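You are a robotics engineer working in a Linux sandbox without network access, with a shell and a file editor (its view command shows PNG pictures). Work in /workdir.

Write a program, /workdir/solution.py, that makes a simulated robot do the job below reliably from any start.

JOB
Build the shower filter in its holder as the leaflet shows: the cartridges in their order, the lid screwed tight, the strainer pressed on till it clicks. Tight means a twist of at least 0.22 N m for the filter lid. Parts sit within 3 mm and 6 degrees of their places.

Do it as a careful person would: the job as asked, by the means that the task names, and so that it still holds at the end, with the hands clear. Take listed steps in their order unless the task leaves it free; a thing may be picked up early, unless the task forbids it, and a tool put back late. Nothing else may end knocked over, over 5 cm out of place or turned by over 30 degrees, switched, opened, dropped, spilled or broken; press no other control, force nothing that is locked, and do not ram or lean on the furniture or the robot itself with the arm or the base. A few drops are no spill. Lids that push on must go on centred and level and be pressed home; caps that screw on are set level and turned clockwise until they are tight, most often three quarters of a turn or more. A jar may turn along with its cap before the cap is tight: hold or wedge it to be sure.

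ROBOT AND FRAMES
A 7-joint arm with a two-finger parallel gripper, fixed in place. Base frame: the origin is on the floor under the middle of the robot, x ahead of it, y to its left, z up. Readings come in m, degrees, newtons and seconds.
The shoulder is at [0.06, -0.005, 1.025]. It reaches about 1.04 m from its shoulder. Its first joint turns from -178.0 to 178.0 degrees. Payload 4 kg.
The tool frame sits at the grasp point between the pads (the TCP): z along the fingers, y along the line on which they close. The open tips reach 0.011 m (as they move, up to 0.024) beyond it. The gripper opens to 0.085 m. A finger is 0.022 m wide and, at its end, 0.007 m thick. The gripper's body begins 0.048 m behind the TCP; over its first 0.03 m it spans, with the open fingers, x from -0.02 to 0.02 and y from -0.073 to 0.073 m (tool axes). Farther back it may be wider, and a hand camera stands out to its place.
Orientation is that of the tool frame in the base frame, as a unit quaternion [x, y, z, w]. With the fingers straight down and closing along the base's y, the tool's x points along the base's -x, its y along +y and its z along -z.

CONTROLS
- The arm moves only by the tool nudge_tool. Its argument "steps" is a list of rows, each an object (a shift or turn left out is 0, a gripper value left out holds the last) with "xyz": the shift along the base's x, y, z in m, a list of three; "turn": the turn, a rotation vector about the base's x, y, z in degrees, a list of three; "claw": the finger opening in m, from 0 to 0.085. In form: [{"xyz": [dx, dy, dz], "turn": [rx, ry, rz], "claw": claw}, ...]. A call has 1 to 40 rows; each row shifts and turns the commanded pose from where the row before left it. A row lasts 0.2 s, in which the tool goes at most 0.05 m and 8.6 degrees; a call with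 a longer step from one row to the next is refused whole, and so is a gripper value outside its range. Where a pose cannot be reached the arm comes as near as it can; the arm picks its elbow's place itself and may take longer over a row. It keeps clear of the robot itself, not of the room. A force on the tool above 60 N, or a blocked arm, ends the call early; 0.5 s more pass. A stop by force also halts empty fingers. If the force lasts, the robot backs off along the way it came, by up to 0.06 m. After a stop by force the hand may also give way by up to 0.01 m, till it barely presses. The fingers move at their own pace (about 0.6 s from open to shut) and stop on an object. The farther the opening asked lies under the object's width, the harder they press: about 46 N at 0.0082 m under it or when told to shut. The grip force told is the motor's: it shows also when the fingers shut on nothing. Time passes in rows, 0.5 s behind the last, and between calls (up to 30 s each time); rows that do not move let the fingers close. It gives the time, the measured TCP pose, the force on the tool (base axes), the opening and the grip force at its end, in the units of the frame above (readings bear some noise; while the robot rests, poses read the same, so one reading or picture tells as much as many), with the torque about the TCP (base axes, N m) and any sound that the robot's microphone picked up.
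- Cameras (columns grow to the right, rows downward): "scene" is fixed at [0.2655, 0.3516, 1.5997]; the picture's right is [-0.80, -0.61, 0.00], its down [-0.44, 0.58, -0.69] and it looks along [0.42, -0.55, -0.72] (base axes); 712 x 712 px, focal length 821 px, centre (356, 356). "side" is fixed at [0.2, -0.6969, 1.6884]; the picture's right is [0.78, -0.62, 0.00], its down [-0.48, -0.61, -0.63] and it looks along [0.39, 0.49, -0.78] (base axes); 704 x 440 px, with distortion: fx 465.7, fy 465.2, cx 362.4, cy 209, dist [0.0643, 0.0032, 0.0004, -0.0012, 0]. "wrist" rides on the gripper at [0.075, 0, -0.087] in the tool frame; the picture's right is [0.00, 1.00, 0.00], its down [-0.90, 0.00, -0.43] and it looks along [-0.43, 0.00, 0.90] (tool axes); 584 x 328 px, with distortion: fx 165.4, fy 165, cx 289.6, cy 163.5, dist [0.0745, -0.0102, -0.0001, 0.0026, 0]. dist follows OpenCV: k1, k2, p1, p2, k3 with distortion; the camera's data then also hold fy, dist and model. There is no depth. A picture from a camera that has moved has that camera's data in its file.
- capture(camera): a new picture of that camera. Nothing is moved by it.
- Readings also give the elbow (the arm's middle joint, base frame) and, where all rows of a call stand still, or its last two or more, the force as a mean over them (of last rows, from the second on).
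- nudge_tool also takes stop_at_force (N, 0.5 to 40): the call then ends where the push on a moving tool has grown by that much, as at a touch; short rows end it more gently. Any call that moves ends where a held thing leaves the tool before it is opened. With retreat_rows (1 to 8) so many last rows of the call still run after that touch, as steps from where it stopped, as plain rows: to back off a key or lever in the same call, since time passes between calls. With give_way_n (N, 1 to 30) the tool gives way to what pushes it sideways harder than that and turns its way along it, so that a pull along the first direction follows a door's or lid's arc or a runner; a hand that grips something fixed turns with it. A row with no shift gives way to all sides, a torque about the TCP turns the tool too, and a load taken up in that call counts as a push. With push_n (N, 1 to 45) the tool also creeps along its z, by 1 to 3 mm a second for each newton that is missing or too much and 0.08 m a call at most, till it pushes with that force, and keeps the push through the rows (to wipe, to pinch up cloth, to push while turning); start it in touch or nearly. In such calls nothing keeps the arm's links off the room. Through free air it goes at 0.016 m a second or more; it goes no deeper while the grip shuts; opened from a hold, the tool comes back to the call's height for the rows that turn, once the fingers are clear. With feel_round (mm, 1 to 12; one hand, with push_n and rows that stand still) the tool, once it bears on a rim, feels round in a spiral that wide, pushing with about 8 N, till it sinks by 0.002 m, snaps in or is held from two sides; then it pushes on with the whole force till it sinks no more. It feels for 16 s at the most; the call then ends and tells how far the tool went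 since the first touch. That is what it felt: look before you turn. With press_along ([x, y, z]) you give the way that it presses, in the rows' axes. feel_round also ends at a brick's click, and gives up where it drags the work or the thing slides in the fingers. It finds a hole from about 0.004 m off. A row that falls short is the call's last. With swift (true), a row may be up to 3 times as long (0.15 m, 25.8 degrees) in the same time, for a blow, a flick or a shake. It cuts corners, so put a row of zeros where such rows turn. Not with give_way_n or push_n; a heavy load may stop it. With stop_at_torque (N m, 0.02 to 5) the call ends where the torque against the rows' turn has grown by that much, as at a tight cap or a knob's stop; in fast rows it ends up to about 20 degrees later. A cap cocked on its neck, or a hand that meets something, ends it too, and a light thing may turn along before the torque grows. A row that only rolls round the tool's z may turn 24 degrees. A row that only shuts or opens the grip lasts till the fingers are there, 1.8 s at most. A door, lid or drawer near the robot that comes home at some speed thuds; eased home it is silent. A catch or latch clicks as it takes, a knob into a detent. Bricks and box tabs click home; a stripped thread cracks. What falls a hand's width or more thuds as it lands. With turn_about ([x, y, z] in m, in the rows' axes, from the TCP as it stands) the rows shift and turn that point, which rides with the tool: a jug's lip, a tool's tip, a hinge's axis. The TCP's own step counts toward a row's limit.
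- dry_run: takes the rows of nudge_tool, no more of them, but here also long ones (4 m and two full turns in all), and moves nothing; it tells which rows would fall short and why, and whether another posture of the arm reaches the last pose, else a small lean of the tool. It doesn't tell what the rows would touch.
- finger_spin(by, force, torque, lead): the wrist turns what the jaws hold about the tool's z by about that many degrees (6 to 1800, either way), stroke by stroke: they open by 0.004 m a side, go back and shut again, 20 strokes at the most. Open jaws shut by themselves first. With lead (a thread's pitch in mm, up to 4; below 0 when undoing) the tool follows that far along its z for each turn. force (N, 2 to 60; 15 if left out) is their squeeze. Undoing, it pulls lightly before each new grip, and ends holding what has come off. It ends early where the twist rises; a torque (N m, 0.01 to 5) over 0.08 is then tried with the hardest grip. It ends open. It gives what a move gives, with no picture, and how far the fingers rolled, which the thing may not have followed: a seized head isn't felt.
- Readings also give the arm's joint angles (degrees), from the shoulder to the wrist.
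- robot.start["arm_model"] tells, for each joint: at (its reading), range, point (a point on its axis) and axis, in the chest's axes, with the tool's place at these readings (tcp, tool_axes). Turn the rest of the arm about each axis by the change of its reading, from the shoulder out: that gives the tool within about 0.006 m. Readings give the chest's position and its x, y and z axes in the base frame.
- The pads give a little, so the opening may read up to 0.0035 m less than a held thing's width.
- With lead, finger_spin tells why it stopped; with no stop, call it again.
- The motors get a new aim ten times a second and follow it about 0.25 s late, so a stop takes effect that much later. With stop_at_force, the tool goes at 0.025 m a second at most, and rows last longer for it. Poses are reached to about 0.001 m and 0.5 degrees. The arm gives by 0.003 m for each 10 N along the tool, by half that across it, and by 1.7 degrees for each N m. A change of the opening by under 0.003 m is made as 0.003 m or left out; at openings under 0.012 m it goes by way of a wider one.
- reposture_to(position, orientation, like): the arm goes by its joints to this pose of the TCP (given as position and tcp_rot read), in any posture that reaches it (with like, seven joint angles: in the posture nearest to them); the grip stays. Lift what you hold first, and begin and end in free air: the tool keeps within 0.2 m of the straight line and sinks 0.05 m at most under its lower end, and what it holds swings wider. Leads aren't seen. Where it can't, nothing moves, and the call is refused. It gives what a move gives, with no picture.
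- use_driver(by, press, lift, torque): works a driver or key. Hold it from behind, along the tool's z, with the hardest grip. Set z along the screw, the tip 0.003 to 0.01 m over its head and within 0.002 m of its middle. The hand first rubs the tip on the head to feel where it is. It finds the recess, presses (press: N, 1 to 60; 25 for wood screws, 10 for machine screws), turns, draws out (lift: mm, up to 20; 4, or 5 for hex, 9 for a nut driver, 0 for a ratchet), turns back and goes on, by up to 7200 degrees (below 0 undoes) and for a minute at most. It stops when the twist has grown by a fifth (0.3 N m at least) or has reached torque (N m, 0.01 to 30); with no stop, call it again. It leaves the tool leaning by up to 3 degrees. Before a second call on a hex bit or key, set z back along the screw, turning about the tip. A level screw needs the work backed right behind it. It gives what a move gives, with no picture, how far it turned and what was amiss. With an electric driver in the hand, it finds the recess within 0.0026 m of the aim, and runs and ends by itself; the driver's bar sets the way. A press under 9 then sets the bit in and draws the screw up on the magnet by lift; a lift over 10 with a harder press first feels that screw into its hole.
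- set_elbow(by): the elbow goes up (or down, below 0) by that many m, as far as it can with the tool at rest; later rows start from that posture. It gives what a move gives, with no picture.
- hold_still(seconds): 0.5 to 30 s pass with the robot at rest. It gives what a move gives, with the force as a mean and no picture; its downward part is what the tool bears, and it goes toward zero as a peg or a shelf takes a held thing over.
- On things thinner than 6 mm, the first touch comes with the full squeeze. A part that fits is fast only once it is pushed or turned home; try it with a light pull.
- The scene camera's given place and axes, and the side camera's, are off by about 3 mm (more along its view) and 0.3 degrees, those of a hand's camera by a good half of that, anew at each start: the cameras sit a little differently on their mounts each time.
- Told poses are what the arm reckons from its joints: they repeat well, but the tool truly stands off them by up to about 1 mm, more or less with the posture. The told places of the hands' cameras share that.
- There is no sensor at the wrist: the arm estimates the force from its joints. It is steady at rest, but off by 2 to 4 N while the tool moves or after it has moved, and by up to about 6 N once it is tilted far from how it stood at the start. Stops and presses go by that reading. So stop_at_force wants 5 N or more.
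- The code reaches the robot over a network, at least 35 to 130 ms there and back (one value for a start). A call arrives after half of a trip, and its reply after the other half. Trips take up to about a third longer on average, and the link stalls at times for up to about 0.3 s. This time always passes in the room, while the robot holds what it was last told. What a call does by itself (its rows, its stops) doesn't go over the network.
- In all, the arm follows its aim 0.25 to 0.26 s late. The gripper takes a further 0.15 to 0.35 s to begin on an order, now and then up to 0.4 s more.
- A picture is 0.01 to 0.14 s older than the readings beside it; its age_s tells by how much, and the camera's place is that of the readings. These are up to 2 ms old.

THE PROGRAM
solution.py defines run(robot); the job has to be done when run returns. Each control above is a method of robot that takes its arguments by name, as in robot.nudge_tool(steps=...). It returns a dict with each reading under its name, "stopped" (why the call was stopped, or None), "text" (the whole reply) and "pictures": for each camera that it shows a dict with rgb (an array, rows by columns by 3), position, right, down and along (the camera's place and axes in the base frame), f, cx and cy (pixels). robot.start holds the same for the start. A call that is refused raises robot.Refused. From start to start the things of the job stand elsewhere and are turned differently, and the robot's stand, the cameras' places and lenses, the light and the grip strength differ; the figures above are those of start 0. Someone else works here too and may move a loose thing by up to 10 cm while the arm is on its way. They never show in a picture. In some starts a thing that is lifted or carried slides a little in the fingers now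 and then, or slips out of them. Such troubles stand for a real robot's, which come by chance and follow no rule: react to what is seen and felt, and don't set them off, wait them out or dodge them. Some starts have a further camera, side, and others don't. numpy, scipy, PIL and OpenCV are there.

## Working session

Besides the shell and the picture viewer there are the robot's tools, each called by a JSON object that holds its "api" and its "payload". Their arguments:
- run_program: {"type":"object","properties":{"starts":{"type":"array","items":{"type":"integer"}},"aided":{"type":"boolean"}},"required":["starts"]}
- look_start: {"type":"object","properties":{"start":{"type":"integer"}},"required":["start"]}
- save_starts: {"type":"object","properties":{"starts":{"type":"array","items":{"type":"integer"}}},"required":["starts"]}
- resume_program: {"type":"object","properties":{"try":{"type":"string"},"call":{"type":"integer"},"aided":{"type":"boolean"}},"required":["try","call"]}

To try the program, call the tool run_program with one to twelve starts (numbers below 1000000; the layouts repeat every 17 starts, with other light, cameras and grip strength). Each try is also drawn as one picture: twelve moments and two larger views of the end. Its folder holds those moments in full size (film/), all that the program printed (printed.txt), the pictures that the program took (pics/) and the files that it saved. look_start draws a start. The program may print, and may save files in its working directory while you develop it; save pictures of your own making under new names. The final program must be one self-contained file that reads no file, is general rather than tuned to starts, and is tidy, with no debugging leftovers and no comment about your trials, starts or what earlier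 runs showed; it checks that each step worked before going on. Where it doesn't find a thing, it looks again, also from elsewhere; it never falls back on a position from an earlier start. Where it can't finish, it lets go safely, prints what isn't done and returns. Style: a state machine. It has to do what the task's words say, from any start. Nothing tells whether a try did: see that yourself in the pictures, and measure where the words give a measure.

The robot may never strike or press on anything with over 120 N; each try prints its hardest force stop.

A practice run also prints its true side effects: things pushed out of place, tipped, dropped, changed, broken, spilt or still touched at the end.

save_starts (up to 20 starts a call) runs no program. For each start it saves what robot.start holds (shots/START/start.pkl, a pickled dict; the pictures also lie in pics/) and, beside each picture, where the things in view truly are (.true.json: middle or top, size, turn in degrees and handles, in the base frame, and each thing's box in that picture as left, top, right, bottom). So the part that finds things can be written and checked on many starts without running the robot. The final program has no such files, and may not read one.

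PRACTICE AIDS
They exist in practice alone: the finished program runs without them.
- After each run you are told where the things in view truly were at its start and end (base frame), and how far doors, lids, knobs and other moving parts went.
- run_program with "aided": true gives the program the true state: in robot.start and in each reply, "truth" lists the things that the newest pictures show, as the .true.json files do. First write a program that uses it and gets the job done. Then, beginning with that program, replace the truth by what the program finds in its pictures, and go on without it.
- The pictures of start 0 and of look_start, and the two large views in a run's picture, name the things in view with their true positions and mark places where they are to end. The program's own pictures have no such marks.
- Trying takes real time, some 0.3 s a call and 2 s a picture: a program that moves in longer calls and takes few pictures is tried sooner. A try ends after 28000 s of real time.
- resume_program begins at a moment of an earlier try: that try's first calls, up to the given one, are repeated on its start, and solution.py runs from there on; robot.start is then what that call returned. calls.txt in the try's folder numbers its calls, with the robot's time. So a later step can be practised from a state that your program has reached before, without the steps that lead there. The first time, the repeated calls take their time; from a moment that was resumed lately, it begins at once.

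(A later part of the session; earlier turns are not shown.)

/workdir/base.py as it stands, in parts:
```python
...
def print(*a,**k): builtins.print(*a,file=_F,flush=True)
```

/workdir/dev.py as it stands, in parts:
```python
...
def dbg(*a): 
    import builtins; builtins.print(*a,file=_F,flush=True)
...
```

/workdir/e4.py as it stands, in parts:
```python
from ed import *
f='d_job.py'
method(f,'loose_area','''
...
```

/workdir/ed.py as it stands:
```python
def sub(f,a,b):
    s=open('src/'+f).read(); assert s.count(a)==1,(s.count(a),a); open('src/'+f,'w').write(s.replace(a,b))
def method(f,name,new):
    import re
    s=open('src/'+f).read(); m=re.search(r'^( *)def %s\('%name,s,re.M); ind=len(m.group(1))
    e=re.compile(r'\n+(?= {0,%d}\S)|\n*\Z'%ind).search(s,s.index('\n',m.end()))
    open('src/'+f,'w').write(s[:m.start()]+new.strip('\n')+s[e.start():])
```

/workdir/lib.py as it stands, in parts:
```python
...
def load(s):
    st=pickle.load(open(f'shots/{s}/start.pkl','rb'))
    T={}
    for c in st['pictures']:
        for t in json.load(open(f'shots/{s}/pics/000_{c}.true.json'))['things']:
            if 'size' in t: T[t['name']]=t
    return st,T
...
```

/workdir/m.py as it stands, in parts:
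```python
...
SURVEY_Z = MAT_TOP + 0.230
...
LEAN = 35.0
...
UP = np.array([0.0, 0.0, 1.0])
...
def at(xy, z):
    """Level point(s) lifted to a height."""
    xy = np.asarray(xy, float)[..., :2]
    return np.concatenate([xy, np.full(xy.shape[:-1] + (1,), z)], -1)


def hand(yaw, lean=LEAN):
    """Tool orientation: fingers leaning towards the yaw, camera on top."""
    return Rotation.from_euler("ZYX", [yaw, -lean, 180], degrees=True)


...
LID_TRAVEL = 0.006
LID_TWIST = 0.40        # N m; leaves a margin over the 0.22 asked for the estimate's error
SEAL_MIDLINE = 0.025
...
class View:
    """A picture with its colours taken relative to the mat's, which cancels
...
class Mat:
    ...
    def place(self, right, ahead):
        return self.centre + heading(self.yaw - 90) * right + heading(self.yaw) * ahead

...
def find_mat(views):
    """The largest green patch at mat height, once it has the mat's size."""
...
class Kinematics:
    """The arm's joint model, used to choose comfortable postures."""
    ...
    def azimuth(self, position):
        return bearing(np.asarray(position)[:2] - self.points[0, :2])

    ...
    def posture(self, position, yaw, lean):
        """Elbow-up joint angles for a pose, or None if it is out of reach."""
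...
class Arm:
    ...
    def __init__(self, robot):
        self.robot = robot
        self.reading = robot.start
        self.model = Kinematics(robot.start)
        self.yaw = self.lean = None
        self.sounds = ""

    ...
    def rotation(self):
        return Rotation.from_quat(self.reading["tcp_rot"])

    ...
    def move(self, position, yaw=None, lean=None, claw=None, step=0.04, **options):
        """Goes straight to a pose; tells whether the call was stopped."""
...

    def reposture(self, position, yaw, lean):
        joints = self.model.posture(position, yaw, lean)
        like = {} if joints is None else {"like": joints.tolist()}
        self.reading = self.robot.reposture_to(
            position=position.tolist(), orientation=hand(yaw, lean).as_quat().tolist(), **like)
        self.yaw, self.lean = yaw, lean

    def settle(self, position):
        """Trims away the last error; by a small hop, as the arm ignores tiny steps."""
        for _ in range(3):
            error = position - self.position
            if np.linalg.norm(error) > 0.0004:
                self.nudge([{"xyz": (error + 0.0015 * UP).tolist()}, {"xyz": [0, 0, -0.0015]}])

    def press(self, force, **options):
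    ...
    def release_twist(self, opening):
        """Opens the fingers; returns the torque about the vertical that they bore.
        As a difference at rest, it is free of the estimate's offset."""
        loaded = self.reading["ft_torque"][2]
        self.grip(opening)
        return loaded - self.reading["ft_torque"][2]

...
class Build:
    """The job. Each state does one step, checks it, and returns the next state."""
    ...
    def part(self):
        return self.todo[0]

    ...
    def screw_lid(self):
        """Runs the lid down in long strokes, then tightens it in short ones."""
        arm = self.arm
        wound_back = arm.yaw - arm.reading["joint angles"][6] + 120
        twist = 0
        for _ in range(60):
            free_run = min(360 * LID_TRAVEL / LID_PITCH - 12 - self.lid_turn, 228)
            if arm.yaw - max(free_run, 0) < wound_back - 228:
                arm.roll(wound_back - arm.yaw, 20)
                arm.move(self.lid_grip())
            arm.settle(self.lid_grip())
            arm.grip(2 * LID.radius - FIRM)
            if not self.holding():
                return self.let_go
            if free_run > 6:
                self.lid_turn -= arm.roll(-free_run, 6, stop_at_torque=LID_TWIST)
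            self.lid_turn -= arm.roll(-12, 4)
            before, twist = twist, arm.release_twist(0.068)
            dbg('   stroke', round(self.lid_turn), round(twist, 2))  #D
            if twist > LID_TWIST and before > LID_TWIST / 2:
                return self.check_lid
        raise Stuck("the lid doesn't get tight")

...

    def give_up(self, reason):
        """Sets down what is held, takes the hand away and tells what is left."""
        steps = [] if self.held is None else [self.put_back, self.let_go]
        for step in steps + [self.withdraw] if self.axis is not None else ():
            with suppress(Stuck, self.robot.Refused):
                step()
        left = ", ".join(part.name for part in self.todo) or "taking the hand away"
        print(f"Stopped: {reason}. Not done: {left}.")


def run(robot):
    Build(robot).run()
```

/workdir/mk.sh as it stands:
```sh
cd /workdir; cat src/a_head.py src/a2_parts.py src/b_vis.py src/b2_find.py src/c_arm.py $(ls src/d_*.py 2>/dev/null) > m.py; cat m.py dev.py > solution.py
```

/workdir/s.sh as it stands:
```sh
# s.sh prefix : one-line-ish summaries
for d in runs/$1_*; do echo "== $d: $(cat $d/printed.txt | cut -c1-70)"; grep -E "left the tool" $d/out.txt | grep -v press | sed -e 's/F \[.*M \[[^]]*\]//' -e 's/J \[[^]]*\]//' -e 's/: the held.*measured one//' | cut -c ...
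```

{"api": "run_program", "payload": {"starts": [102,103,104,105,106,107,108,109,110,111,112,113], "aided": true}}

```text
start 102: the program ran to its end; ended at 618 s after 413 calls; force stops 0; side effects: none; picture: runs/035_start102/film.png
truly, at the start (base frame, m): red seal middle [0.725, -0.13, 0.819], turned -97.0 degrees; white filter cartridge middle [0.581, -0.333, 0.818], turned 26.0 degrees; black filter cartridge middle [0.673, 0.123, 0.818], turned -164.0 degrees; orange filter cartridge middle [0.642, -0.636, 0.818], turned 112.0 degrees; clear sleeve middle [0.748, 0.105, 0.844], turned -113.0 degrees; filter lid middle [0.593, -0.223, 0.825], turned 74.0 degrees; blue strainer middle [0.669, -0.346, 0.816], turned 79.0 degrees
truly, at the end (base frame, m): red seal middle [0.668, -0.276, 0.841], turned -178.0 degrees; white filter cartridge middle [0.668, -0.275, 0.859], turned -46.0 degrees; black filter cartridge middle [0.669, -0.275, 0.879], turned 163.0 degrees; orange filter cartridge middle [0.669, -0.275, 0.899], turned 101.0 degrees; clear sleeve middle [0.668, -0.274, 0.88], turned -157.0 degrees; filter lid middle [0.668, -0.275, 0.929], turned 43.0 degrees; blue strainer middle [0.668, -0.275, 0.941], turned -20.0 degrees; filter foot middle [0.668, -0.275, 0.868], turned -99.0 degrees; filter work board middle [0.653, -0.273, 0.812], turned -96.0 degrees; filter leaflet middle [0.87, -0.298, 0.933], turned -96.0 degrees
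truly, parts that move: dabber dish slides from 0 (shut) to 4 (open) mm: -0 at the start, -0 to -0 on the way, -0 at the end; nail care drawer slides from 0 (shut) to 425 (open) mm: 0 at the start, 0 to 0 on the way, 0 at the end; roller set lid turns from 0 (shut) to 92 (open) degrees: -0 at the start, -0 to -0 on the way, -0 at the end; makeup drawer slides from 0 (shut) to 425 (open) mm: 0 at the start, 0 to 0 on the way, 0 at the end; sanitizer start button slides from 0 (shut) to 2 (open) mm: -0 at the start, -0 to -0 on the way, -0 at the end; wax warmer lid turns from 0 (shut) to 100 (open) degrees: -0 at the start, -0 to -0 on the way, -0 at the end
The shower filter is built.

start 103: the program ran to its end; ended at 634 s after 424 calls; force stops 0; side effects: none; picture: runs/035_start103/film.png
truly, at the start (base frame, m): red seal middle [0.686, 0.02, 0.819], turned -96.0 degrees; white filter cartridge middle [0.569, -0.192, 0.818], turned -14.0 degrees; black filter cartridge middle [0.579, 0.064, 0.818], turned -27.0 degrees; orange filter cartridge middle [0.517, -0.101, 0.818], turned 168.0 degrees; clear sleeve middle [0.699, 0.162, 0.844], turned 22.0 degrees; filter lid middle [0.613, -0.416, 0.825], turned 163.0 degrees; blue strainer middle [0.547, -0.272, 0.816], turned 94.0 degrees; filter foot middle [0.631, -0.126, 0.868], turned -96.0 degrees; filter work board middle [0.616, -0.124, 0.812], turned -96.0 degrees
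truly, at the end (base frame, m): red seal middle [0.632, -0.126, 0.841], turned -102.0 degrees; white filter cartridge middle [0.632, -0.126, 0.859], turned -33.0 degrees; black filter cartridge middle [0.632, -0.125, 0.879], turned 77.0 degrees; orange filter cartridge middle [0.631, -0.126, 0.899], turned 156.0 degrees; clear sleeve middle [0.632, -0.125, 0.88], turned 68.0 degrees; filter lid middle [0.631, -0.126, 0.929], turned 152.0 degrees; blue strainer middle [0.631, -0.126, 0.941], turned 113.0 degrees; filter foot middle [0.631, -0.126, 0.868], turned -98.0 degrees; filter work board middle [0.616, -0.124, 0.812], turned -96.0 degrees; filter leaflet middle [0.834, -0.146, 0.933], turned -96.0 degrees
truly, parts that move: dabber dish slides from 0 (shut) to 4 (open) mm: -0 at the start, -0 to -0 on the way, -0 at the end; nail care drawer slides from 0 (shut) to 425 (open) mm: 0 at the start, 0 to 0 on the way, 0 at the end; roller set lid turns from 0 (shut) to 92 (open) degrees: -0 at the start, -0 to -0 on the way, -0 at the end; wax warmer lid turns from 0 (shut) to 100 (open) degrees: -0 at the start, -0 to -0 on the way, -0 at the end; sanitizer start button slides from 0 (shut) to 2 (open) mm: -0 at the start, -0 to -0 on the way, -0 at the end; makeup drawer slides from 0 (shut) to 425 (open) mm: 0 at the start, 0 to 0 on the way, 0 at the end; hair styling drawer slides from 0 (shut) to 425 (open) mm: 0 at the start, 0 to 0 on the way, 0 at the end
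The shower filter is built.

start 104: the program ran to its end; ended at 711 s after 454 calls; force stops 0; side effects: none; picture: runs/035_start104/film.png
truly, at the start (base frame, m): red seal middle [0.628, 0.018, 0.819], turned -95.0 degrees; white filter cartridge middle [0.448, -0.251, 0.818], turned 9.0 degrees; black filter cartridge middle [0.555, -0.032, 0.818], turned 116.0 degrees; orange filter cartridge middle [0.534, -0.434, 0.818], turned 97.0 degrees; clear sleeve middle [0.672, 0.17, 0.844], turned 146.0 degrees; filter lid middle [0.547, -0.349, 0.825], turned 159.0 degrees; blue strainer middle [0.555, -0.516, 0.816], turned 53.0 degrees; filter foot middle [0.575, -0.127, 0.868], turned -95.0 degrees; filter work board middle [0.56, -0.126, 0.812], turned -95.0 degrees
truly, at the end (base frame, m): red seal middle [0.575, -0.127, 0.841], turned -26.0 degrees; white filter cartridge middle [0.575, -0.127, 0.859], turned 17.0 degrees; black filter cartridge middle [0.575, -0.127, 0.879], turned -167.0 degrees; orange filter cartridge middle [0.575, -0.127, 0.899], turned 99.0 degrees; clear sleeve middle [0.575, -0.127, 0.88], turned -170.0 degrees; filter lid middle [0.575, -0.127, 0.929], turned 144.0 degrees; blue strainer middle [0.575, -0.127, 0.941], turned 92.0 degrees; filter foot middle [0.575, -0.127, 0.868], turned -98.0 degrees; filter work board middle [0.56, -0.126, 0.812], turned -95.0 degrees; filter leaflet middle [0.778, -0.146, 0.933], turned -95.0 degrees; dabber dish middle [0.71, -0.426, 0.89], slid to -0.0 (shut 0.0, open 0.004)
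truly, parts that move: dabber dish slides from 0 (shut) to 4 (open) mm: -0 at the start, -0 to -0 on the way, -0 at the end; nail care drawer slides from 0 (shut) to 425 (open) mm: 0 at the start, 0 to 0 on the way, 0 at the end; wax warmer dial turns from 0 (shut) to 140 (open) degrees: 0 at the start, 0 to 0 on the way, 0 at the end; roller set lid turns from 0 (shut) to 92 (open) degrees: -0 at the start, -0 to -0 on the way, -0 at the end; makeup drawer slides from 0 (shut) to 425 (open) mm: 0 at the start, 0 to 0 on the way, 0 at the end; sanitizer start button slides from 0 (shut) to 2 (open) mm: -0 at the start, -0 to -0 on the way, -0 at the end
The shower filter is built.

start 105: the program ran to its end; ended at 608 s after 422 calls; force stops 0; side effects: none; picture: runs/035_start105/film.png
truly, at the start (base frame, m): red seal middle [0.697, -0.069, 0.819], turned -94.0 degrees; white filter cartridge middle [0.587, -0.107, 0.818], turned 43.0 degrees; black filter cartridge middle [0.742, 0.192, 0.818], turned -17.0 degrees; orange filter cartridge middle [0.579, -0.404, 0.818], turned -149.0 degrees; clear sleeve middle [0.552, 0.001, 0.844], turned 56.0 degrees; filter lid middle [0.575, -0.477, 0.825], turned 5.0 degrees; blue strainer middle [0.554, -0.305, 0.816], turned -22.0 degrees
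truly, at the end (base frame, m): red seal middle [0.647, -0.216, 0.841], turned -14.0 degrees; white filter cartridge middle [0.647, -0.216, 0.859], turned 30.0 degrees; black filter cartridge middle [0.647, -0.216, 0.879], turned 10.0 degrees; orange filter cartridge middle [0.647, -0.216, 0.899], turned -54.0 degrees; clear sleeve middle [0.647, -0.217, 0.88], turned 113.0 degrees; filter lid middle [0.647, -0.216, 0.929], turned -8.0 degrees; blue strainer middle [0.647, -0.216, 0.941], turned -12.0 degrees; filter foot middle [0.647, -0.216, 0.868], turned -97.0 degrees; filter work board middle [0.632, -0.215, 0.812], turned -94.0 degrees; filter leaflet middle [0.85, -0.23, 0.933], turned -94.0 degrees; dabber dish middle [0.787, -0.512, 0.89], slid to -0.0 (shut 0.0, open 0.004)
truly, parts that move: dabber dish slides from 0 (shut) to 4 (open) mm: -0 at the start, -0 to -0 on the way, -0 at the end; nail care drawer slides from 0 (shut) to 425 (open) mm: 0 at the start, 0 to 0 on the way, 0 at the end; wax warmer dial turns from 0 (shut) to 140 (open) degrees: 0 at the start, 0 to 0 on the way, 0 at the end; roller set lid turns from 0 (shut) to 92 (open) degrees: -0 at the start, -0 to -0 on the way, -0 at the end; sanitizer start button slides from 0 (shut) to 2 (open) mm: -0 at the start, -0 to -0 on the way, -0 at the end; makeup drawer slides from 0 (shut) to 425 (open) mm: 0 at the start, 0 to 0 on the way, 0 at the end
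The shower filter is built.

start 106: the program ran to its end; ended at 629 s after 424 calls; force stops 0; side effects: none; picture: runs/035_start106/film.png
truly, at the start (base frame, m): red seal middle [0.574, -0.068, 0.819], turned -94.0 degrees; white filter cartridge middle [0.562, -0.557, 0.818], turned 15.0 degrees; black filter cartridge middle [0.481, 0.14, 0.818], turned 133.0 degrees; orange filter cartridge middle [0.475, -0.416, 0.818], turned -11.0 degrees; clear sleeve middle [0.452, -0.102, 0.844], turned -134.0 degrees; filter lid middle [0.398, -0.518, 0.825], turned 96.0 degrees; blue strainer middle [0.494, -0.541, 0.816], turned -111.0 degrees; filter foot middle [0.525, -0.215, 0.868], turned -94.0 degrees
truly, at the end (base frame, m): red seal middle [0.525, -0.215, 0.841], turned -47.0 degrees; white filter cartridge middle [0.525, -0.215, 0.859], turned 125.0 degrees; black filter cartridge middle [0.524, -0.216, 0.879], turned -170.0 degrees; orange filter cartridge middle [0.525, -0.216, 0.899], turned -18.0 degrees; clear sleeve middle [0.525, -0.215, 0.88], turned -170.0 degrees; filter lid middle [0.525, -0.215, 0.929], turned 70.0 degrees; blue strainer middle [0.525, -0.215, 0.941], turned -91.0 degrees; filter foot middle [0.525, -0.215, 0.868], turned -96.0 degrees; filter work board middle [0.51, -0.214, 0.812], turned -94.0 degrees; filter leaflet middle [0.728, -0.228, 0.933], turned -94.0 degrees; dabber dish middle [0.667, -0.51, 0.89], slid to -0.0 (shut 0.0, open 0.004)
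truly, parts that move: dabber dish slides from 0 (shut) to 4 (open) mm: -0 at the start, -0 to -0 on the way, -0 at the end; nail care drawer slides from 0 (shut) to 425 (open) mm: 0 at the start, 0 to 0 on the way, 0 at the end; roller set switch turns from -11 (shut) to 11 (open) degrees: -11 at the start, -11 to -11 on the way, -11 at the end; wax warmer dial turns from 0 (shut) to 140 (open) degrees: 0 at the start, 0 to 0 on the way, 0 at the end; roller set lid turns from 0 (shut) to 92 (open) degrees: -0 at the start, -0 to -0 on the way, -0 at the end; makeup drawer slides from 0 (shut) to 425 (open) mm: 0 at the start, 0 to 0 on the way, 0 at the end
The shower filter is built.

start 107: the program ran to its end; ended at 714 s after 489 calls; force stops 0; side effects: none; picture: runs/035_start107/film.png
truly, at the start (base frame, m): red seal middle [0.615, 0.044, 0.819], turned -88.0 degrees; white filter cartridge middle [0.504, -0.242, 0.818], turned -59.0 degrees; black filter cartridge middle [0.462, -0.015, 0.818], turned -169.0 degrees; orange filter cartridge middle [0.57, -0.519, 0.818], turned -17.0 degrees; clear sleeve middle [0.495, 0.083, 0.844], turned -25.0 degrees; filter lid middle [0.51, -0.342, 0.825], turned -73.0 degrees; blue strainer middle [0.505, -0.148, 0.816], turned -172.0 degrees; filter foot middle [0.58, -0.107, 0.868], turned -88.0 degrees; filter work board middle [0.565, -0.108, 0.812], turned -88.0 degrees
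truly, at the end (base frame, m): red seal middle [0.58, -0.107, 0.841], turned -100.0 degrees; white filter cartridge middle [0.58, -0.108, 0.859], turned 36.0 degrees; black filter cartridge middle [0.58, -0.108, 0.879], turned 144.0 degrees; orange filter cartridge middle [0.58, -0.108, 0.899], turned 36.0 degrees; clear sleeve middle [0.58, -0.107, 0.88], turned 51.0 degrees; filter lid middle [0.58, -0.107, 0.929], turned -91.0 degrees; blue strainer middle [0.58, -0.107, 0.941], turned -173.0 degrees; filter foot middle [0.58, -0.107, 0.868], turned -91.0 degrees; filter work board middle [0.565, -0.108, 0.812], turned -88.0 degrees; filter leaflet middle [0.783, -0.1, 0.933], turned -88.0 degrees
truly, parts that move: dabber dish slides from 0 (shut) to 4 (open) mm: -0 at the start, -0 to -0 on the way, -0 at the end; nail care drawer slides from 0 (shut) to 425 (open) mm: 0 at the start, 0 to 0 on the way, 0 at the end; wax warmer dial turns from 0 (shut) to 140 (open) degrees: 0 at the start, 0 to 0 on the way, 0 at the end; roller set lid turns from 0 (shut) to 92 (open) degrees: -0 at the start, -0 to -0 on the way, -0 at the end; makeup drawer slides from 0 (shut) to 425 (open) mm: 0 at the start, 0 to 0 on the way, 0 at the end; sanitizer start button slides from 0 (shut) to 2 (open) mm: -0 at the start, -0 to -0 on the way, -0 at the end
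The shower filter is built.

start 108: the program ran to its end; ended at 650 s after 426 calls; force stops 0; side effects: none; picture: runs/035_start108/film.png
truly, at the start (base frame, m): red seal middle [0.611, 0.037, 0.819], turned -93.0 degrees; white filter cartridge middle [0.466, -0.49, 0.818], turned 110.0 degrees; black filter cartridge middle [0.612, 0.302, 0.818], turned -9.0 degrees; orange filter cartridge middle [0.49, -0.287, 0.818], turned 153.0 degrees; clear sleeve middle [0.661, 0.187, 0.844], turned 119.0 degrees; filter lid middle [0.5, -0.219, 0.825], turned -88.0 degrees; blue strainer middle [0.638, -0.422, 0.816], turned 28.0 degrees; filter foot middle [0.562, -0.11, 0.868], turned -93.0 degrees; filter work board middle [0.547, -0.109, 0.812], turned -93.0 degrees; filter leaflet middle [0.766, -0.122, 0.933], turned -93.0 degrees; spare toothbrush head middle [0.728, 0.151, 0.838], turned -93.0 degrees; spare toothbrush head middle [0.73, 0.181, 0.838], turned -93.0 degrees
truly, at the end (base frame, m): red seal middle [0.563, -0.11, 0.841], turned -9.0 degrees; white filter cartridge middle [0.563, -0.11, 0.859], turned 139.0 degrees; black filter cartridge middle [0.563, -0.11, 0.879], turned 25.0 degrees; orange filter cartridge middle [0.563, -0.11, 0.899], turned 107.0 degrees; clear sleeve middle [0.563, -0.109, 0.88], turned 164.0 degrees; filter lid middle [0.562, -0.11, 0.929], turned -118.0 degrees; blue strainer middle [0.562, -0.11, 0.941], turned 58.0 degrees; filter foot middle [0.562, -0.11, 0.868], turned -96.0 degrees; filter work board middle [0.547, -0.109, 0.812], turned -93.0 degrees; filter leaflet middle [0.766, -0.122, 0.933], turned -93.0 degrees
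truly, parts that move: dabber dish slides from 0 (shut) to 4 (open) mm: -0 at the start, -0 to -0 on the way, -0 at the end; nail care drawer slides from 0 (shut) to 425 (open) mm: 0 at the start, 0 to 0 on the way, 0 at the end; roller set switch turns from -11 (shut) to 11 (open) degrees: -11 at the start, -11 to -11 on the way, -11 at the end; wax warmer dial turns from 0 (shut) to 140 (open) degrees: 0 at the start, 0 to 0 on the way, 0 at the end; roller set lid turns from 0 (shut) to 92 (open) degrees: -0 at the start, -0 to -0 on the way, -0 at the end; makeup drawer slides from 0 (shut) to 425 (open) mm: 0 at the start, 0 to 0 on the way, 0 at the end; sanitizer start button slides from 0 (shut) to 2 (open) mm: -0 at the start, -0 to -0 on the way, -0 at the end; sanitizer box lid turns from 0 (shut) to 100 (open) degrees: -0 at the start, -0 to -0 on the way, -0 at the end
The shower filter is built.

start 109: the program ran to its end; ended at 636 s after 431 calls; force stops 0; side effects: none; picture: runs/035_start109/film.png
truly, at the start (base frame, m): red seal middle [0.679, 0.096, 0.819], turned -89.0 degrees; white filter cartridge middle [0.579, -0.304, 0.818], turned 47.0 degrees; black filter cartridge middle [0.558, 0.291, 0.818], turned -29.0 degrees; orange filter cartridge middle [0.551, -0.216, 0.818], turned 163.0 degrees; clear sleeve middle [0.557, 0.024, 0.844], turned -164.0 degrees; filter lid middle [0.608, -0.388, 0.825], turned -16.0 degrees; blue strainer middle [0.735, -0.351, 0.816], turned 69.0 degrees; filter foot middle [0.643, -0.055, 0.868], turned -89.0 degrees; filter work board middle [0.628, -0.056, 0.812], turned -89.0 degrees
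truly, at the end (base frame, m): red seal middle [0.643, -0.055, 0.841], turned -101.0 degrees; white filter cartridge middle [0.643, -0.055, 0.859], turned 164.0 degrees; black filter cartridge middle [0.643, -0.055, 0.879], turned 20.0 degrees; orange filter cartridge middle [0.643, -0.056, 0.899], turned -172.0 degrees; clear sleeve middle [0.643, -0.055, 0.88], turned -159.0 degrees; filter lid middle [0.643, -0.055, 0.929], turned 17.0 degrees; blue strainer middle [0.643, -0.055, 0.941], turned 120.0 degrees; filter foot middle [0.643, -0.055, 0.868], turned -91.0 degrees; filter work board middle [0.628, -0.056, 0.812], turned -89.0 degrees; filter leaflet middle [0.846, -0.05, 0.933], turned -89.0 degrees; dabber dish middle [0.811, -0.336, 0.89], slid to -0.0 (shut 0.0, open 0.004)
truly, parts that move: dabber dish slides from 0 (shut) to 4 (open) mm: -0 at the start, -0 to -0 on the way, -0 at the end; nail care drawer slides from 0 (shut) to 425 (open) mm: 0 at the start, 0 to 0 on the way, 0 at the end; roller set lid turns from 0 (shut) to 92 (open) degrees: -0 at the start, -0 to -0 on the way, -0 at the end; makeup drawer slides from 0 (shut) to 425 (open) mm: 0 at the start, 0 to 0 on the way, 0 at the end; sanitizer start button slides from 0 (shut) to 2 (open) mm: -0 at the start, -0 to -0 on the way, -0 at the end; wax warmer lid turns from 0 (shut) to 100 (open) degrees: -0 at the start, -0 to -0 on the way, -0 at the end
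The shower filter is built.

start 110: the program ran to its end; ended at 674 s after 445 calls; force stops 0; side effects: none; picture: runs/035_start110/film.png
truly, at the start (base frame, m): red seal middle [0.727, -0.073, 0.819], turned -92.0 degrees; white filter cartridge middle [0.638, -0.638, 0.818], turned -137.0 degrees; black filter cartridge middle [0.668, 0.129, 0.818], turned 116.0 degrees; orange filter cartridge middle [0.609, -0.24, 0.818], turned -122.0 degrees; clear sleeve middle [0.641, -0.128, 0.844], turned 6.0 degrees; filter lid middle [0.699, -0.476, 0.825], turned 177.0 degrees; blue strainer middle [0.575, -0.406, 0.816], turned 61.0 degrees
truly, at the end (base frame, m): red seal middle [0.683, -0.221, 0.841], turned -17.0 degrees; white filter cartridge middle [0.684, -0.222, 0.859], turned -49.0 degrees; black filter cartridge middle [0.683, -0.222, 0.879], turned -178.0 degrees; orange filter cartridge middle [0.683, -0.222, 0.899], turned -96.0 degrees; clear sleeve middle [0.684, -0.222, 0.88], turned 91.0 degrees; filter lid middle [0.683, -0.222, 0.929], turned -180.0 degrees; blue strainer middle [0.683, -0.222, 0.941], turned 101.0 degrees; filter foot middle [0.683, -0.222, 0.868], turned -94.0 degrees; filter work board middle [0.668, -0.221, 0.812], turned -92.0 degrees; filter leaflet middle [0.887, -0.227, 0.933], turned -92.0 degrees; dabber dish middle [0.836, -0.511, 0.89], slid to -0.0 (shut 0.0, open 0.004)
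truly, parts that move: dabber dish slides from 0 (shut) to 4 (open) mm: -0 at the start, -0 to -0 on the way, -0 at the end; nail care drawer slides from 0 (shut) to 425 (open) mm: 0 at the start, 0 to 0 on the way, 0 at the end; wax warmer dial turns from 0 (shut) to 140 (open) degrees: 0 at the start, 0 to 0 on the way, 0 at the end; roller set switch turns from -11 (shut) to 11 (open) degrees: -11 at the start, -11 to -11 on the way, -11 at the end; roller set lid turns from 0 (shut) to 92 (open) degrees: -0 at the start, -0 to -0 on the way, -0 at the end; makeup drawer slides from 0 (shut) to 425 (open) mm: 0 at the start, 0 to 0 on the way, 0 at the end; sanitizer start button slides from 0 (shut) to 2 (open) mm: -0 at the start, -0 to -0 on the way, -0 at the end
The shower filter is built.

start 111: the program ran to its end; ended at 718 s after 450 calls; force stops 0; side effects: none; picture: runs/035_start111/film.png
truly, at the start (base frame, m): red seal middle [0.653, 0.106, 0.819], turned -86.0 degrees; white filter cartridge middle [0.594, -0.31, 0.818], turned 128.0 degrees; black filter cartridge middle [0.518, -0.049, 0.818], turned 58.0 degrees; orange filter cartridge middle [0.539, -0.189, 0.818], turned -142.0 degrees; clear sleeve middle [0.519, 0.097, 0.844], turned 125.0 degrees; filter lid middle [0.614, -0.184, 0.825], turned 79.0 degrees; blue strainer middle [0.712, -0.343, 0.816], turned -76.0 degrees
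truly, at the end (base frame, m): red seal middle [0.626, -0.047, 0.841], turned -6.0 degrees; white filter cartridge middle [0.626, -0.047, 0.859], turned 133.0 degrees; black filter cartridge middle [0.625, -0.048, 0.879], turned 31.0 degrees; orange filter cartridge middle [0.625, -0.048, 0.899], turned -135.0 degrees; clear sleeve middle [0.626, -0.047, 0.88], turned -170.0 degrees; filter lid middle [0.626, -0.047, 0.929], turned 42.0 degrees; blue strainer middle [0.626, -0.047, 0.941], turned -45.0 degrees; filter foot middle [0.626, -0.047, 0.868], turned -88.0 degrees; filter work board middle [0.611, -0.048, 0.812], turned -85.0 degrees; filter leaflet middle [0.829, -0.031, 0.933], turned -85.0 degrees; dabber dish middle [0.809, -0.318, 0.89], slid to -0.0 (shut 0.0, open 0.004)
truly, parts that move: dabber dish slides from 0 (shut) to 4 (open) mm: -0 at the start, -0 to -0 on the way, -0 at the end; nail care drawer slides from 0 (shut) to 425 (open) mm: 0 at the start, 0 to 0 on the way, 0 at the end; wax warmer dial turns from 0 (shut) to 140 (open) degrees: 0 at the start, 0 to 0 on the way, 0 at the end; sanitizer start button slides from 0 (shut) to 2 (open) mm: -0 at the start, -0 to -0 on the way, -0 at the end; makeup drawer slides from 0 (shut) to 425 (open) mm: 0 at the start, 0 to 0 on the way, 0 at the end
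The shower filter is built.

start 112: the program ran to its end; ended at 624 s after 417 calls; force stops 0; side effects: none; picture: runs/035_start112/film.png
truly, at the start (base frame, m): red seal middle [0.615, 0.008, 0.819], turned -85.0 degrees; white filter cartridge middle [0.589, -0.477, 0.818], turned -89.0 degrees; black filter cartridge middle [0.648, 0.256, 0.818], turned 88.0 degrees; orange filter cartridge middle [0.572, -0.279, 0.818], turned 175.0 degrees; clear sleeve middle [0.485, -0.11, 0.844], turned -109.0 degrees; filter lid middle [0.681, -0.487, 0.825], turned -86.0 degrees; blue strainer middle [0.571, -0.399, 0.816], turned 165.0 degrees
truly, at the end (base frame, m): red seal middle [0.589, -0.145, 0.841], turned 39.0 degrees; white filter cartridge middle [0.589, -0.145, 0.859], turned -21.0 degrees; black filter cartridge middle [0.589, -0.146, 0.879], turned 154.0 degrees; orange filter cartridge middle [0.588, -0.145, 0.899], turned -117.0 degrees; clear sleeve middle [0.588, -0.145, 0.88], turned -74.0 degrees; filter lid middle [0.589, -0.145, 0.929], turned -51.0 degrees; blue strainer middle [0.589, -0.145, 0.941], turned -125.0 degrees; filter foot middle [0.589, -0.145, 0.868], turned -88.0 degrees; filter work board middle [0.574, -0.147, 0.812], turned -85.0 degrees; filter leaflet middle [0.792, -0.127, 0.933], turned -85.0 degrees
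truly, parts that move: dabber dish slides from 0 (shut) to 4 (open) mm: -0 at the start, -0 to -0 on the way, -0 at the end; nail care drawer slides from 0 (shut) to 425 (open) mm: 0 at the start, 0 to 0 on the way, 0 at the end; wax warmer dial turns from 0 (shut) to 140 (open) degrees: 0 at the start, 0 to 0 on the way, 0 at the end; roller set lid turns from 0 (shut) to 92 (open) degrees: -0 at the start, -0 to -0 on the way, -0 at the end; makeup drawer slides from 0 (shut) to 425 (open) mm: 0 at the start, 0 to 0 on the way, 0 at the end; sanitizer start button slides from 0 (shut) to 2 (open) mm: -0 at the start, -0 to -0 on the way, -0 at the end
The shower filter is built.

start 113: the program ran to its end; ended at 0 s after 1 calls; force stops 0; side effects: none; picture: runs/035_start113/film.png
truly, at the start (base frame, m): red seal middle [0.611, 0.071, 0.819], turned -89.0 degrees; white filter cartridge middle [0.482, -0.459, 0.818], turned 129.0 degrees; black filter cartridge middle [0.496, 0.034, 0.818], turned -146.0 degrees; orange filter cartridge middle [0.564, -0.217, 0.818], turned -78.0 degrees; clear sleeve middle [0.625, 0.31, 0.844], turned -28.0 degrees; filter lid middle [0.653, -0.4, 0.825], turned -159.0 degrees; blue strainer middle [0.639, -0.194, 0.816], turned 153.0 degrees; filter foot middle [0.573, -0.079, 0.868], turned -89.0 degrees; filter work board middle [0.558, -0.079, 0.812], turned -89.0 degrees
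truly, at the end (base frame, m): red seal middle [0.611, 0.071, 0.819], turned -89.0 degrees; white filter cartridge middle [0.482, -0.459, 0.818], turned 129.0 degrees; black filter cartridge middle [0.496, 0.034, 0.818], turned -146.0 degrees; orange filter cartridge middle [0.564, -0.217, 0.818], turned -78.0 degrees; clear sleeve middle [0.625, 0.31, 0.844], turned -28.0 degrees; filter lid middle [0.653, -0.4, 0.825], turned -159.0 degrees; blue strainer middle [0.639, -0.194, 0.816], turned 153.0 degrees; filter foot middle [0.573, -0.079, 0.868], turned -89.0 degrees; filter work board middle [0.558, -0.079, 0.812], turned -89.0 degrees
Stopped: it found no way there; nothing moved. Not done: red seal, white cartridge, black cartridge, orange cartridge, clear sleeve, lid, blue strainer.
```

```bash
cd /workdir && sh s.sh 035 | sed -e 's/The shower filter is built.//' | cut -c1-170; cat runs/035_start113/out.txt
```

```text
== runs/035_start102: 
1440:0.1 1452:0.14 1464:0.38 1475:0.48 P22 P20 P32 
== runs/035_start103: 
1452:0.14 1463:0.24 1475:0.33 1487:0.43 P22 P20 P32 
== runs/035_start104: 
check_seal7 x2, seat_seal7 x2, 1451:0.17 1463:0.26 1475:0.31 1487:0.42 P22 P22 P20 P32 P45 
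== runs/035_start105: 
1440:0.26 1451:0.17 1463:0.25 1475:0.47 P22 P20 
== runs/035_start106: 
pick6 x2, seek6 x3, 1452:0.25 1464:0.29 1476:0.32 1487:0.46 P22 P20 P32 
== runs/035_start107: 
  72 fit_seal/travel/rise/move t 86.6 [0.6246, 0.0603, 0.9947]  w 0.0 33.4  stopped in row 4
  233 carry/travel/rise/move t 306.8 [0.5648, -0.5177, 0.9956]  w 0.0324 0.0  stopped in row 5
  315 carry/travel/rise/move t 430.8 [0.506, -0.3425, 0.9595]  w 0.0453 0.0  stopped in row 4
carry2 x2, carry4 x2, fit_seal7 x2, pick2 x2, pick4 x2, pick_seal7 x2, seek2 x2, seek4 x2, seek7 x2, 1452:0.06 1463:0.23 1475:0.35 1487:0.45 P22 P20 
== runs/035_start108: 
1452:0.16 1464:0.33 1476:0.31 1488:0.43 P22 P20 P32 P45 
== runs/035_start109: 
1255:-0.09 1440:-0.07 1452:0.25 1464:0.49 P22 P20 P32 
== runs/035_start110: 
check_seal7 x2, seat_seal7 x2, 1452:0.18 1463:0.28 1475:0.32 1487:0.43 P22 P22 P20 P32 
== runs/035_start111: 
  130 carry/travel/rise/move t 181.1 [0.5885, -0.3099, 0.9689]  w 0.0324 0.0  stopped in row 4
carry6 x2, pick6 x2, seek6 x2, 1464:0.29 1475:0.2 1487:0.39 1499:0.63 P22 P20 
== runs/035_start112: 
pick6 x2, seek6 x3, 1451:0.26 1463:0.01 1475:0.4 1487:0.52 P22 P20 
== runs/035_start113: Stopped: it found no way there; nothing moved. Not done: red seal, whi

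STATE ('find_workplace', 7)
  1 reposture_to REFUSED it found no way there; nothing moved
```

{"api": "save_starts", "payload": {"starts": [113]}}

```text
shots/113: start.pkl, pics/000_scene.true.json, pics/000_wrist.true.json, pics/000_side.true.json
```

```bash
cd /workdir && grep -h -E "   pressed (20|32|45)" runs/035_start104/out.txt runs/035_start108/out.txt runs/031_start14/out.txt; grep -E "press_strainer" runs/035_start108/out.txt | tail -8 | sed -e 's/M \[[^]]*\]//' -e 's/J \[[^]]*\]//' | cut -c1-150; python3 - <<'EOF'
import pickle,glob,numpy as np
from m import *
np.set_printoptions(precision=2,suppress=True,linewidth=160)
for s in [113,11,0,1,2,3,4,5,6,7]:
    st=pickle.load(open(f'shots/{s}/start.pkl','rb'))
    mat=find_mat(View(p) for p in st['pictures'].values()); K=Kinematics(st)
    print(s,st['position'],st['tcp_rot'],np.round(st['joint angles']),'->',K.posture(at(mat.place(0,-.14),SURVEY_Z),mat.yaw,LEAN).round())
print(K.limits)
EOF
```

```text
   pressed 20 [0.571, -0.13, 0.9756] [-4.0, 0.1, 19.7] 
   pressed 32 [0.5722, -0.1298, 0.9751] [-4.6, 1.8, 32.2] 
   pressed 45 [0.5725, -0.1297, 0.9743] [-7.8, 2.6, 45.4]  snap
   pressed 20 [0.5585, -0.1116, 0.9754] [-5.5, 2.9, 20.0] 
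   pressed 32 [0.5588, -0.1115, 0.9748] [-7.3, 2.9, 32.5] 
   pressed 45 [0.5592, -0.1114, 0.9742] [-9.8, 1.2, 45.2]  snap
   pressed 20 [0.5421, -0.1528, 0.9757] [-4.4, -3.4, 19.7] 
   pressed 32 [0.5431, -0.1523, 0.9753] [-5.9, -3.2, 31.8] 
   pressed 45 [0.5433, -0.1519, 0.9747] [-8.6, -2.6, 46.3]  snap
  416 press_strainer/touch_filter/settle t 632.4 [0.5578, -0.1124, 0.993] F [-0.9, 2.5, 1.8]  w 0.0136 0.1  
  417 press_strainer/touch_filter/lower/move t 634.7 [0.5579, -0.1115, 0.9759] F [-2.2, 2.6, 2.4]  w 0.0136 0.1  stopped in row 7: the force on the to
  418 press_strainer/press t 637.3 [0.5585, -0.1116, 0.9754] F [-5.5, 2.9, 20.0]  w 0.0136 0.6  
  419 press_strainer/press t 639.0 [0.5577, -0.1115, 0.9761] F [-1.6, 2.5, 2.7]  w 0.0136 0.2  
  420 press_strainer/press t 641.6 [0.5588, -0.1115, 0.9748] F [-7.3, 2.9, 32.5]  w 0.0136 1.6  
  421 press_strainer/press t 643.4 [0.5577, -0.1119, 0.9759] F [-1.7, 2.3, 2.7]  w 0.0136 0.1  
  422 press_strainer/press t 645.9 [0.5592, -0.1114, 0.9742] F [-9.8, 1.2, 45.2]  w 0.0139 2.3   heard=snap
  423 press_strainer/press t 647.7 [0.5574, -0.1114, 0.975] F [-0.8, 2.2, 2.7]  w 0.0136 0.0  
113 [0.3857, -0.1623, 1.1652] [0.0, 1.0, 0.0, 0.0] [   6.    7.   39.   78.   -5.   96. -148.] -> [-23. -12.   1. 130. -26.  33.  42.]
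11 [0.4509, -0.0902, 1.1203] [0.0, 1.0, 0.0, 0.0] [  12.   12.   33.   80.   -7.   89. -160.] -> [-25. -11.   1. 129. -28.  34.  47.]
0 [0.4264, -0.1721, 1.1373] [0.0, 1.0, 0.0, 0.0] [  -4.   13.   29.   76.   -6.   92. -148.] -> [-42.  12.  -1. 105. -32.  37.  56.]
1 [0.4339, -0.3223, 1.0728] [0.001, 1.0, 0.0, -0.001] [ -26.   26.   26.   70.  -11.   87. -130.] -> [-22.  -1.  -0. 120. -20.  28.  32.]
2 [0.4518, 0.0854, 1.1245] [0.001, 1.0, 0.0, 0.0] [-32.  24. -69.  77.  22.  94. 146.] -> [-29.  -9.   0. 127. -27.  32.  44.]
3 [0.2665, -0.2653, 1.1304] [0.001, 1.0, 0.0, 0.0] [ -50.    3.    2.   88.   -0.   89. -128.] -> [-36.   4.  -1. 115. -32.  34.  54.]
4 [0.3759, 0.0145, 1.1619] [0.0, 1.0, 0.0, 0.0] [110. -28.  70.  86.  26. 102. 143.] -> [-55.  -6.   1. 125. -40.  45.  77.]
5 [0.3758, 0.0207, 1.1537] [0.0, 1.0, 0.0, 0.001] [112. -28.  69.  88.  27. 101. 141.] -> [-31.  -8.   1. 127. -33.  36.  56.]
6 [0.3894, 0.245, 1.1401] [0.001, 1.0, 0.0, 0.0] [ 30.  14.  -9.  74.   2.  93. 141.] -> [-26. -12.   1. 130. -25.  32.  41.]
7 [0.3754, 0.0315, 1.1441] [0.001, 1.0, 0.0, 0.001] [111. -26.  72.  90.  24.  98. 143.] -> [-15.  -2.  -0. 121. -20.  28.  32.]
[[-175. -126. -175.    2. -175. -117. -175.]
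 [ 175.  126.  175.  145.  175.  117.  175.]]
```

```bash
cd /workdir && python3 - <<'EOF'
import glob,re,collections,numpy as np
R=collections.defaultdict(list)
for f in sorted(glob.glob('runs/03[1-5]*/out.txt')+glob.glob('runs/025*/out.txt')):
    for a,t in re.findall(r'   stroke (\d+) (\S+)',open(f).read()):
        a=int(a); R[round(a/12)*12 if a>1400 else 0].append(float(t))
for k in sorted(R): print(k,len(R[k]),np.mean(R[k]).round(3),np.std(R[k]).round(3))
EOF
grep -E "screw_lid" runs/035_start109/out.txt | tail -14 | sed -e 's/J \[[^]]*\]//' | cut -c1-170; grep '   stroke' runs/035_start109/out.txt | tr '\n' ' '
```

```text
0 144 0.016 0.089
1440 28 0.12 0.095
1452 28 0.199 0.045
1464 28 0.281 0.089
1476 27 0.355 0.068
1488 21 0.434 0.088
1500 5 0.514 0.075
1512 1 0.59 0.0
  357 screw_lid/release_twist/grip t 531.5 [0.6436, -0.0552, 0.9408] F [1.1, 0.2, 0.4] M [0.03, 0.14, 0.36] w 0.0685 0.0  
  358 screw_lid/roll t 536.1 [0.6433, -0.0552, 0.9405] F [0.4, 0.4, 0.2] M [0.02, -0.02, 0.28] w 0.0685 0.1  
  359 screw_lid/move t 536.9 [0.643, -0.0552, 0.9392] F [0.5, 0.2, 0.1] M [0.0, -0.02, 0.33] w 0.0685 0.0  
  360 screw_lid/grip t 538.7 [0.6433, -0.055, 0.9394] F [-1.1, -1.0, 0.0] M [-0.11, 0.26, 0.29] w 0.0533 50.2  
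  361 screw_lid/roll t 545.1 [0.6431, -0.0553, 0.9387] F [0.0, -2.2, -0.4] M [-0.11, 0.18, 0.16] w 0.0533 49.4  
  362 screw_lid/roll t 546.2 [0.6431, -0.0555, 0.9387] F [-0.7, -2.8, 0.1] M [-0.07, 0.26, 0.26] w 0.0533 50.1  
  363 screw_lid/release_twist/grip t 547.4 [0.6438, -0.0549, 0.9394] F [0.0, -0.5, 0.0] M [-0.12, -0.21, 0.33] w 0.0685 0.1  
  364 screw_lid/settle t 548.3 [0.6436, -0.0549, 0.9384] F [0.0, -0.4, -0.3] M [-0.05, -0.15, 0.19] w 0.0685 0.1  
  365 screw_lid/grip t 550.1 [0.6433, -0.0551, 0.9383] F [-0.4, -0.8, -0.4] M [0.06, -0.17, 0.26] w 0.0533 50.8  
  366 screw_lid/roll t 551.2 [0.6433, -0.055, 0.9382] F [-1.4, -1.2, 0.1] M [-0.06, -0.27, 0.47] w 0.0533 50.0  
  367 screw_lid/release_twist/grip t 552.4 [0.6434, -0.055, 0.9384] F [-0.5, -0.9, 0.3] M [-0.02, -0.2, 0.22] w 0.0685 0.1  
  368 screw_lid/grip t 554.2 [0.6433, -0.0551, 0.9383] F [-0.8, -1.0, 0.3] M [0.04, -0.21, 0.22] w 0.0533 49.9  
  369 screw_lid/roll t 555.4 [0.6431, -0.055, 0.9383] F [-0.7, -0.7, 0.4] M [0.09, -0.33, 0.59] w 0.0533 50.4  
  370 screw_lid/release_twist/grip t 556.6 [0.6433, -0.0551, 0.9383] F [-0.1, 0.1, 0.3] M [-0.01, 0.03, 0.1] w 0.0685 0.1  
   stroke 240 0.11    stroke 480 -0.16    stroke 535 0.0    stroke 775 -0.27    stroke 1015 0.16    stroke 1255 -0.09    stroke 1440 -0.07    stroke 1452 0.25    stroke 1464 0.49 
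```

```bash
cd /workdir && cat > e5.py <<'EOF'
from ed import *
f='d_job.py'
sub(f,'''        twist = 0
''','''        twists = [0, 0]
''')
sub(f,'''            before, twist = twist, arm.release_twist(0.068)
            dbg('   stroke', round(self.lid_turn), round(twist, 2))  #D
            if twist > LID_TWIST and before > LID_TWIST / 2:
''','''            twists.append(arm.release_twist(0.068))
            dbg('   stroke', round(self.lid_turn), round(twists[-1], 2))  #D
            if np.mean(twists[-3:]) > LID_TWIST:
''')
sub(f,'''"""Runs the lid down in long strokes, then tightens it in short ones."""''','''"""Runs the lid down in long strokes, then tightens it in short ones, till
        the mean twist of the last three is enough."""''')
sub(f,"stop_at_torque=LID_TWIST","stop_at_torque=0.45")
sub('a2_parts.py',"LID_TWIST = 0.40 ","LID_TWIST = 0.34 ")
method('c_arm.py','reposture','''
    def reposture(self, position, yaw, lean):
        """Goes to a pose in the elbow-up posture; by a detour if there is no direct way."""
        for higher, tilt in ((0, lean), (0.05, 0), (0.12, 0), (0.18, lean)):
            via = position + higher * UP
            joints = self.model.posture(via, yaw, tilt)
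            like = {} if joints is None else {"like": joints.tolist()}
            with suppress(self.robot.Refused):
                self.reading = self.robot.reposture_to(
                    position=via.tolist(), orientation=hand(yaw, tilt).as_quat().tolist(), **like)
                self.yaw, self.lean = yaw, tilt
                break
        self.move(position, yaw, lean)
''')
sub('c_arm.py','''        self.yaw = self.lean = None
''','''        wound = self.model.azimuth(self.position) + self.reading["joint angles"][6]
        yaw, pitch, _ = self.rotation.as_euler("ZYX", degrees=True)
        self.yaw, self.lean = wound + (yaw - wound + 180) % 360 - 180, -pitch
''')
method(f,'give_up','''
    def give_up(self, reason):
        """Sets down what is held, takes the hand away and tells what is left."""
        steps = [] if self.mat is None else [self.let_go, self.withdraw]
        if self.held is not None:
            steps.insert(0, self.put_back)
        for step in steps:
            with suppress(Stuck, self.robot.Refused):
                step()
        left = ", ".join(part.name for part in self.todo) or "taking the hand away"
        print(f"Stopped: {reason}. Not done: {left}.")
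''')
EOF
python3 e5.py && sh mk.sh && python3 -c "import m" && cat > xs.py <<'EOF'
def run(robot):
    B=Build(robot); print('yaw0',B.arm.yaw,B.arm.lean,np.round(robot.start['joint angles']))
    def seek(): print('FOUND',len(B.places),np.round(B.arm.reading['joint angles']))
    B.seek=seek
    B.run()
EOF
cat m.py xs.py dev.py > solution.py; python3 - <<'EOF'
import glob,pickle,numpy as np
# how far loose parts were displaced before being picked, and how they stood
for f in sorted(glob.glob('/workdir/runs/0[23]*/log.pkl')):
    L=pickle.load(open(f,'rb')); last={}
    for who,p in L:
        if 'truth' not in p: continue
        T=p['truth']
        if 'filter work board' not in T: continue
        b=T['filter work board']; a=np.radians(b['yaw']+90); R=np.array([[np.sin(a),-np.cos(a)],[np.cos(a),np.sin(a)]])
        for n in p['seen']:
            t=T[n]
            if not any(k in n for k in('cartridge','sleeve','filter lid','strainer','foot')) or t['foot_top_z'][0]>.83: continue
            c=np.array(t['centre'][:2])
            if n in last and np.linalg.norm(c-last[n])>.012: print(f.split('/')[-2],n,'moved %.3f'%np.linalg.norm(c-last[n]),'to local',(R@(c-b['centre'][:2])).round(3),'tilt',t['tilt'],'z',t['foot_top_z'][0])
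            last[n]=c
EOF
```

```text
023_start2 white filter cartridge moved 0.082 to local [ 0.125 -0.019] tilt 0 z 0.808
025_start4 filter foot moved 0.058 to local [0.059 0.02 ] tilt 1 z 0.808
025_start4 white filter cartridge moved 0.344 to local [-0.     0.015] tilt 0 z 0.824
025_start4 orange filter cartridge moved 0.247 to local [-0.011  0.1  ] tilt 180 z 0.808
025_start7 filter foot moved 0.017 to local [-0.016  0.008] tilt 0 z 0.824
031_start1 orange filter cartridge moved 0.074 to local [ 0.059 -0.084] tilt 0 z 0.808
031_start10 white filter cartridge moved 0.083 to local [0.258 0.029] tilt 0 z 0.808
032_start16 clear sleeve moved 0.098 to local [-0.367  0.084] tilt 0 z 0.808
035_start106 white filter cartridge moved 0.068 to local [0.279 0.045] tilt 0 z 0.808
035_start112 white filter cartridge moved 0.078 to local [ 0.399 -0.05 ] tilt 0 z 0.808
```

{"api": "run_program", "payload": {"starts": [113], "aided": true}}

```text
start 113: the program ran to its end; ended at 33 s after 24 calls; force stops 0; side effects: none; picture: runs/037_start113/film.png
truly, at the start (base frame, m): red seal middle [0.611, 0.071, 0.819], turned -89.0 degrees; white filter cartridge middle [0.482, -0.459, 0.818], turned 129.0 degrees; black filter cartridge middle [0.496, 0.034, 0.818], turned -146.0 degrees; orange filter cartridge middle [0.564, -0.217, 0.818], turned -78.0 degrees; clear sleeve middle [0.625, 0.31, 0.844], turned -28.0 degrees; filter lid middle [0.653, -0.4, 0.825], turned -159.0 degrees; blue strainer middle [0.639, -0.194, 0.816], turned 153.0 degrees; filter foot middle [0.573, -0.079, 0.868], turned -89.0 degrees; filter work board middle [0.558, -0.079, 0.812], turned -89.0 degrees
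truly, at the end (base frame, m): red seal middle [0.611, 0.071, 0.819], turned -89.0 degrees; white filter cartridge middle [0.482, -0.459, 0.818], turned 129.0 degrees; black filter cartridge middle [0.496, 0.034, 0.818], turned -146.0 degrees; orange filter cartridge middle [0.564, -0.217, 0.818], turned -78.0 degrees; clear sleeve middle [0.625, 0.31, 0.844], turned -28.0 degrees; filter lid middle [0.653, -0.4, 0.825], turned -159.0 degrees; blue strainer middle [0.639, -0.194, 0.816], turned 153.0 degrees; filter foot middle [0.573, -0.079, 0.868], turned -89.0 degrees; filter work board middle [0.558, -0.079, 0.812], turned -89.0 degrees; filter leaflet middle [0.776, -0.076, 0.933], turned -89.0 degrees; dabber dish middle [0.738, -0.362, 0.89], slid to -0.0 (shut 0.0, open 0.004); spare toothbrush head middle [0.72, 0.193, 0.838], turned -89.0 degrees; nail care drawer middle [0.667, -0.177, 0.659], slid to 0.0 (shut 0.0, open 0.425); polish remover dabber middle [0.738, -0.362, 0.841], turned -89.0 degrees; spare toothbrush head middle [0.719, 0.223, 0.838], turned -89.0 degrees; roller set lid middle [0.956, 0.062, 0.89], turned to -0.0 degrees (shut 0.0, open 92.0)
truly, parts that move: dabber dish slides from 0 (shut) to 4 (open) mm: -0 at the start, -0 to -0 on the way, -0 at the end; nail care drawer slides from 0 (shut) to 425 (open) mm: 0 at the start, 0 to 0 on the way, 0 at the end; roller set lid turns from 0 (shut) to 92 (open) degrees: -0 at the start, -0 to -0 on the way, -0 at the end
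yaw0 -180.0 -0.0 [   6.    7.   39.   78.   -5.   96. -148.]
FOUND 7 [-59.  26. -46. 105. -13.  33.  60.]
```

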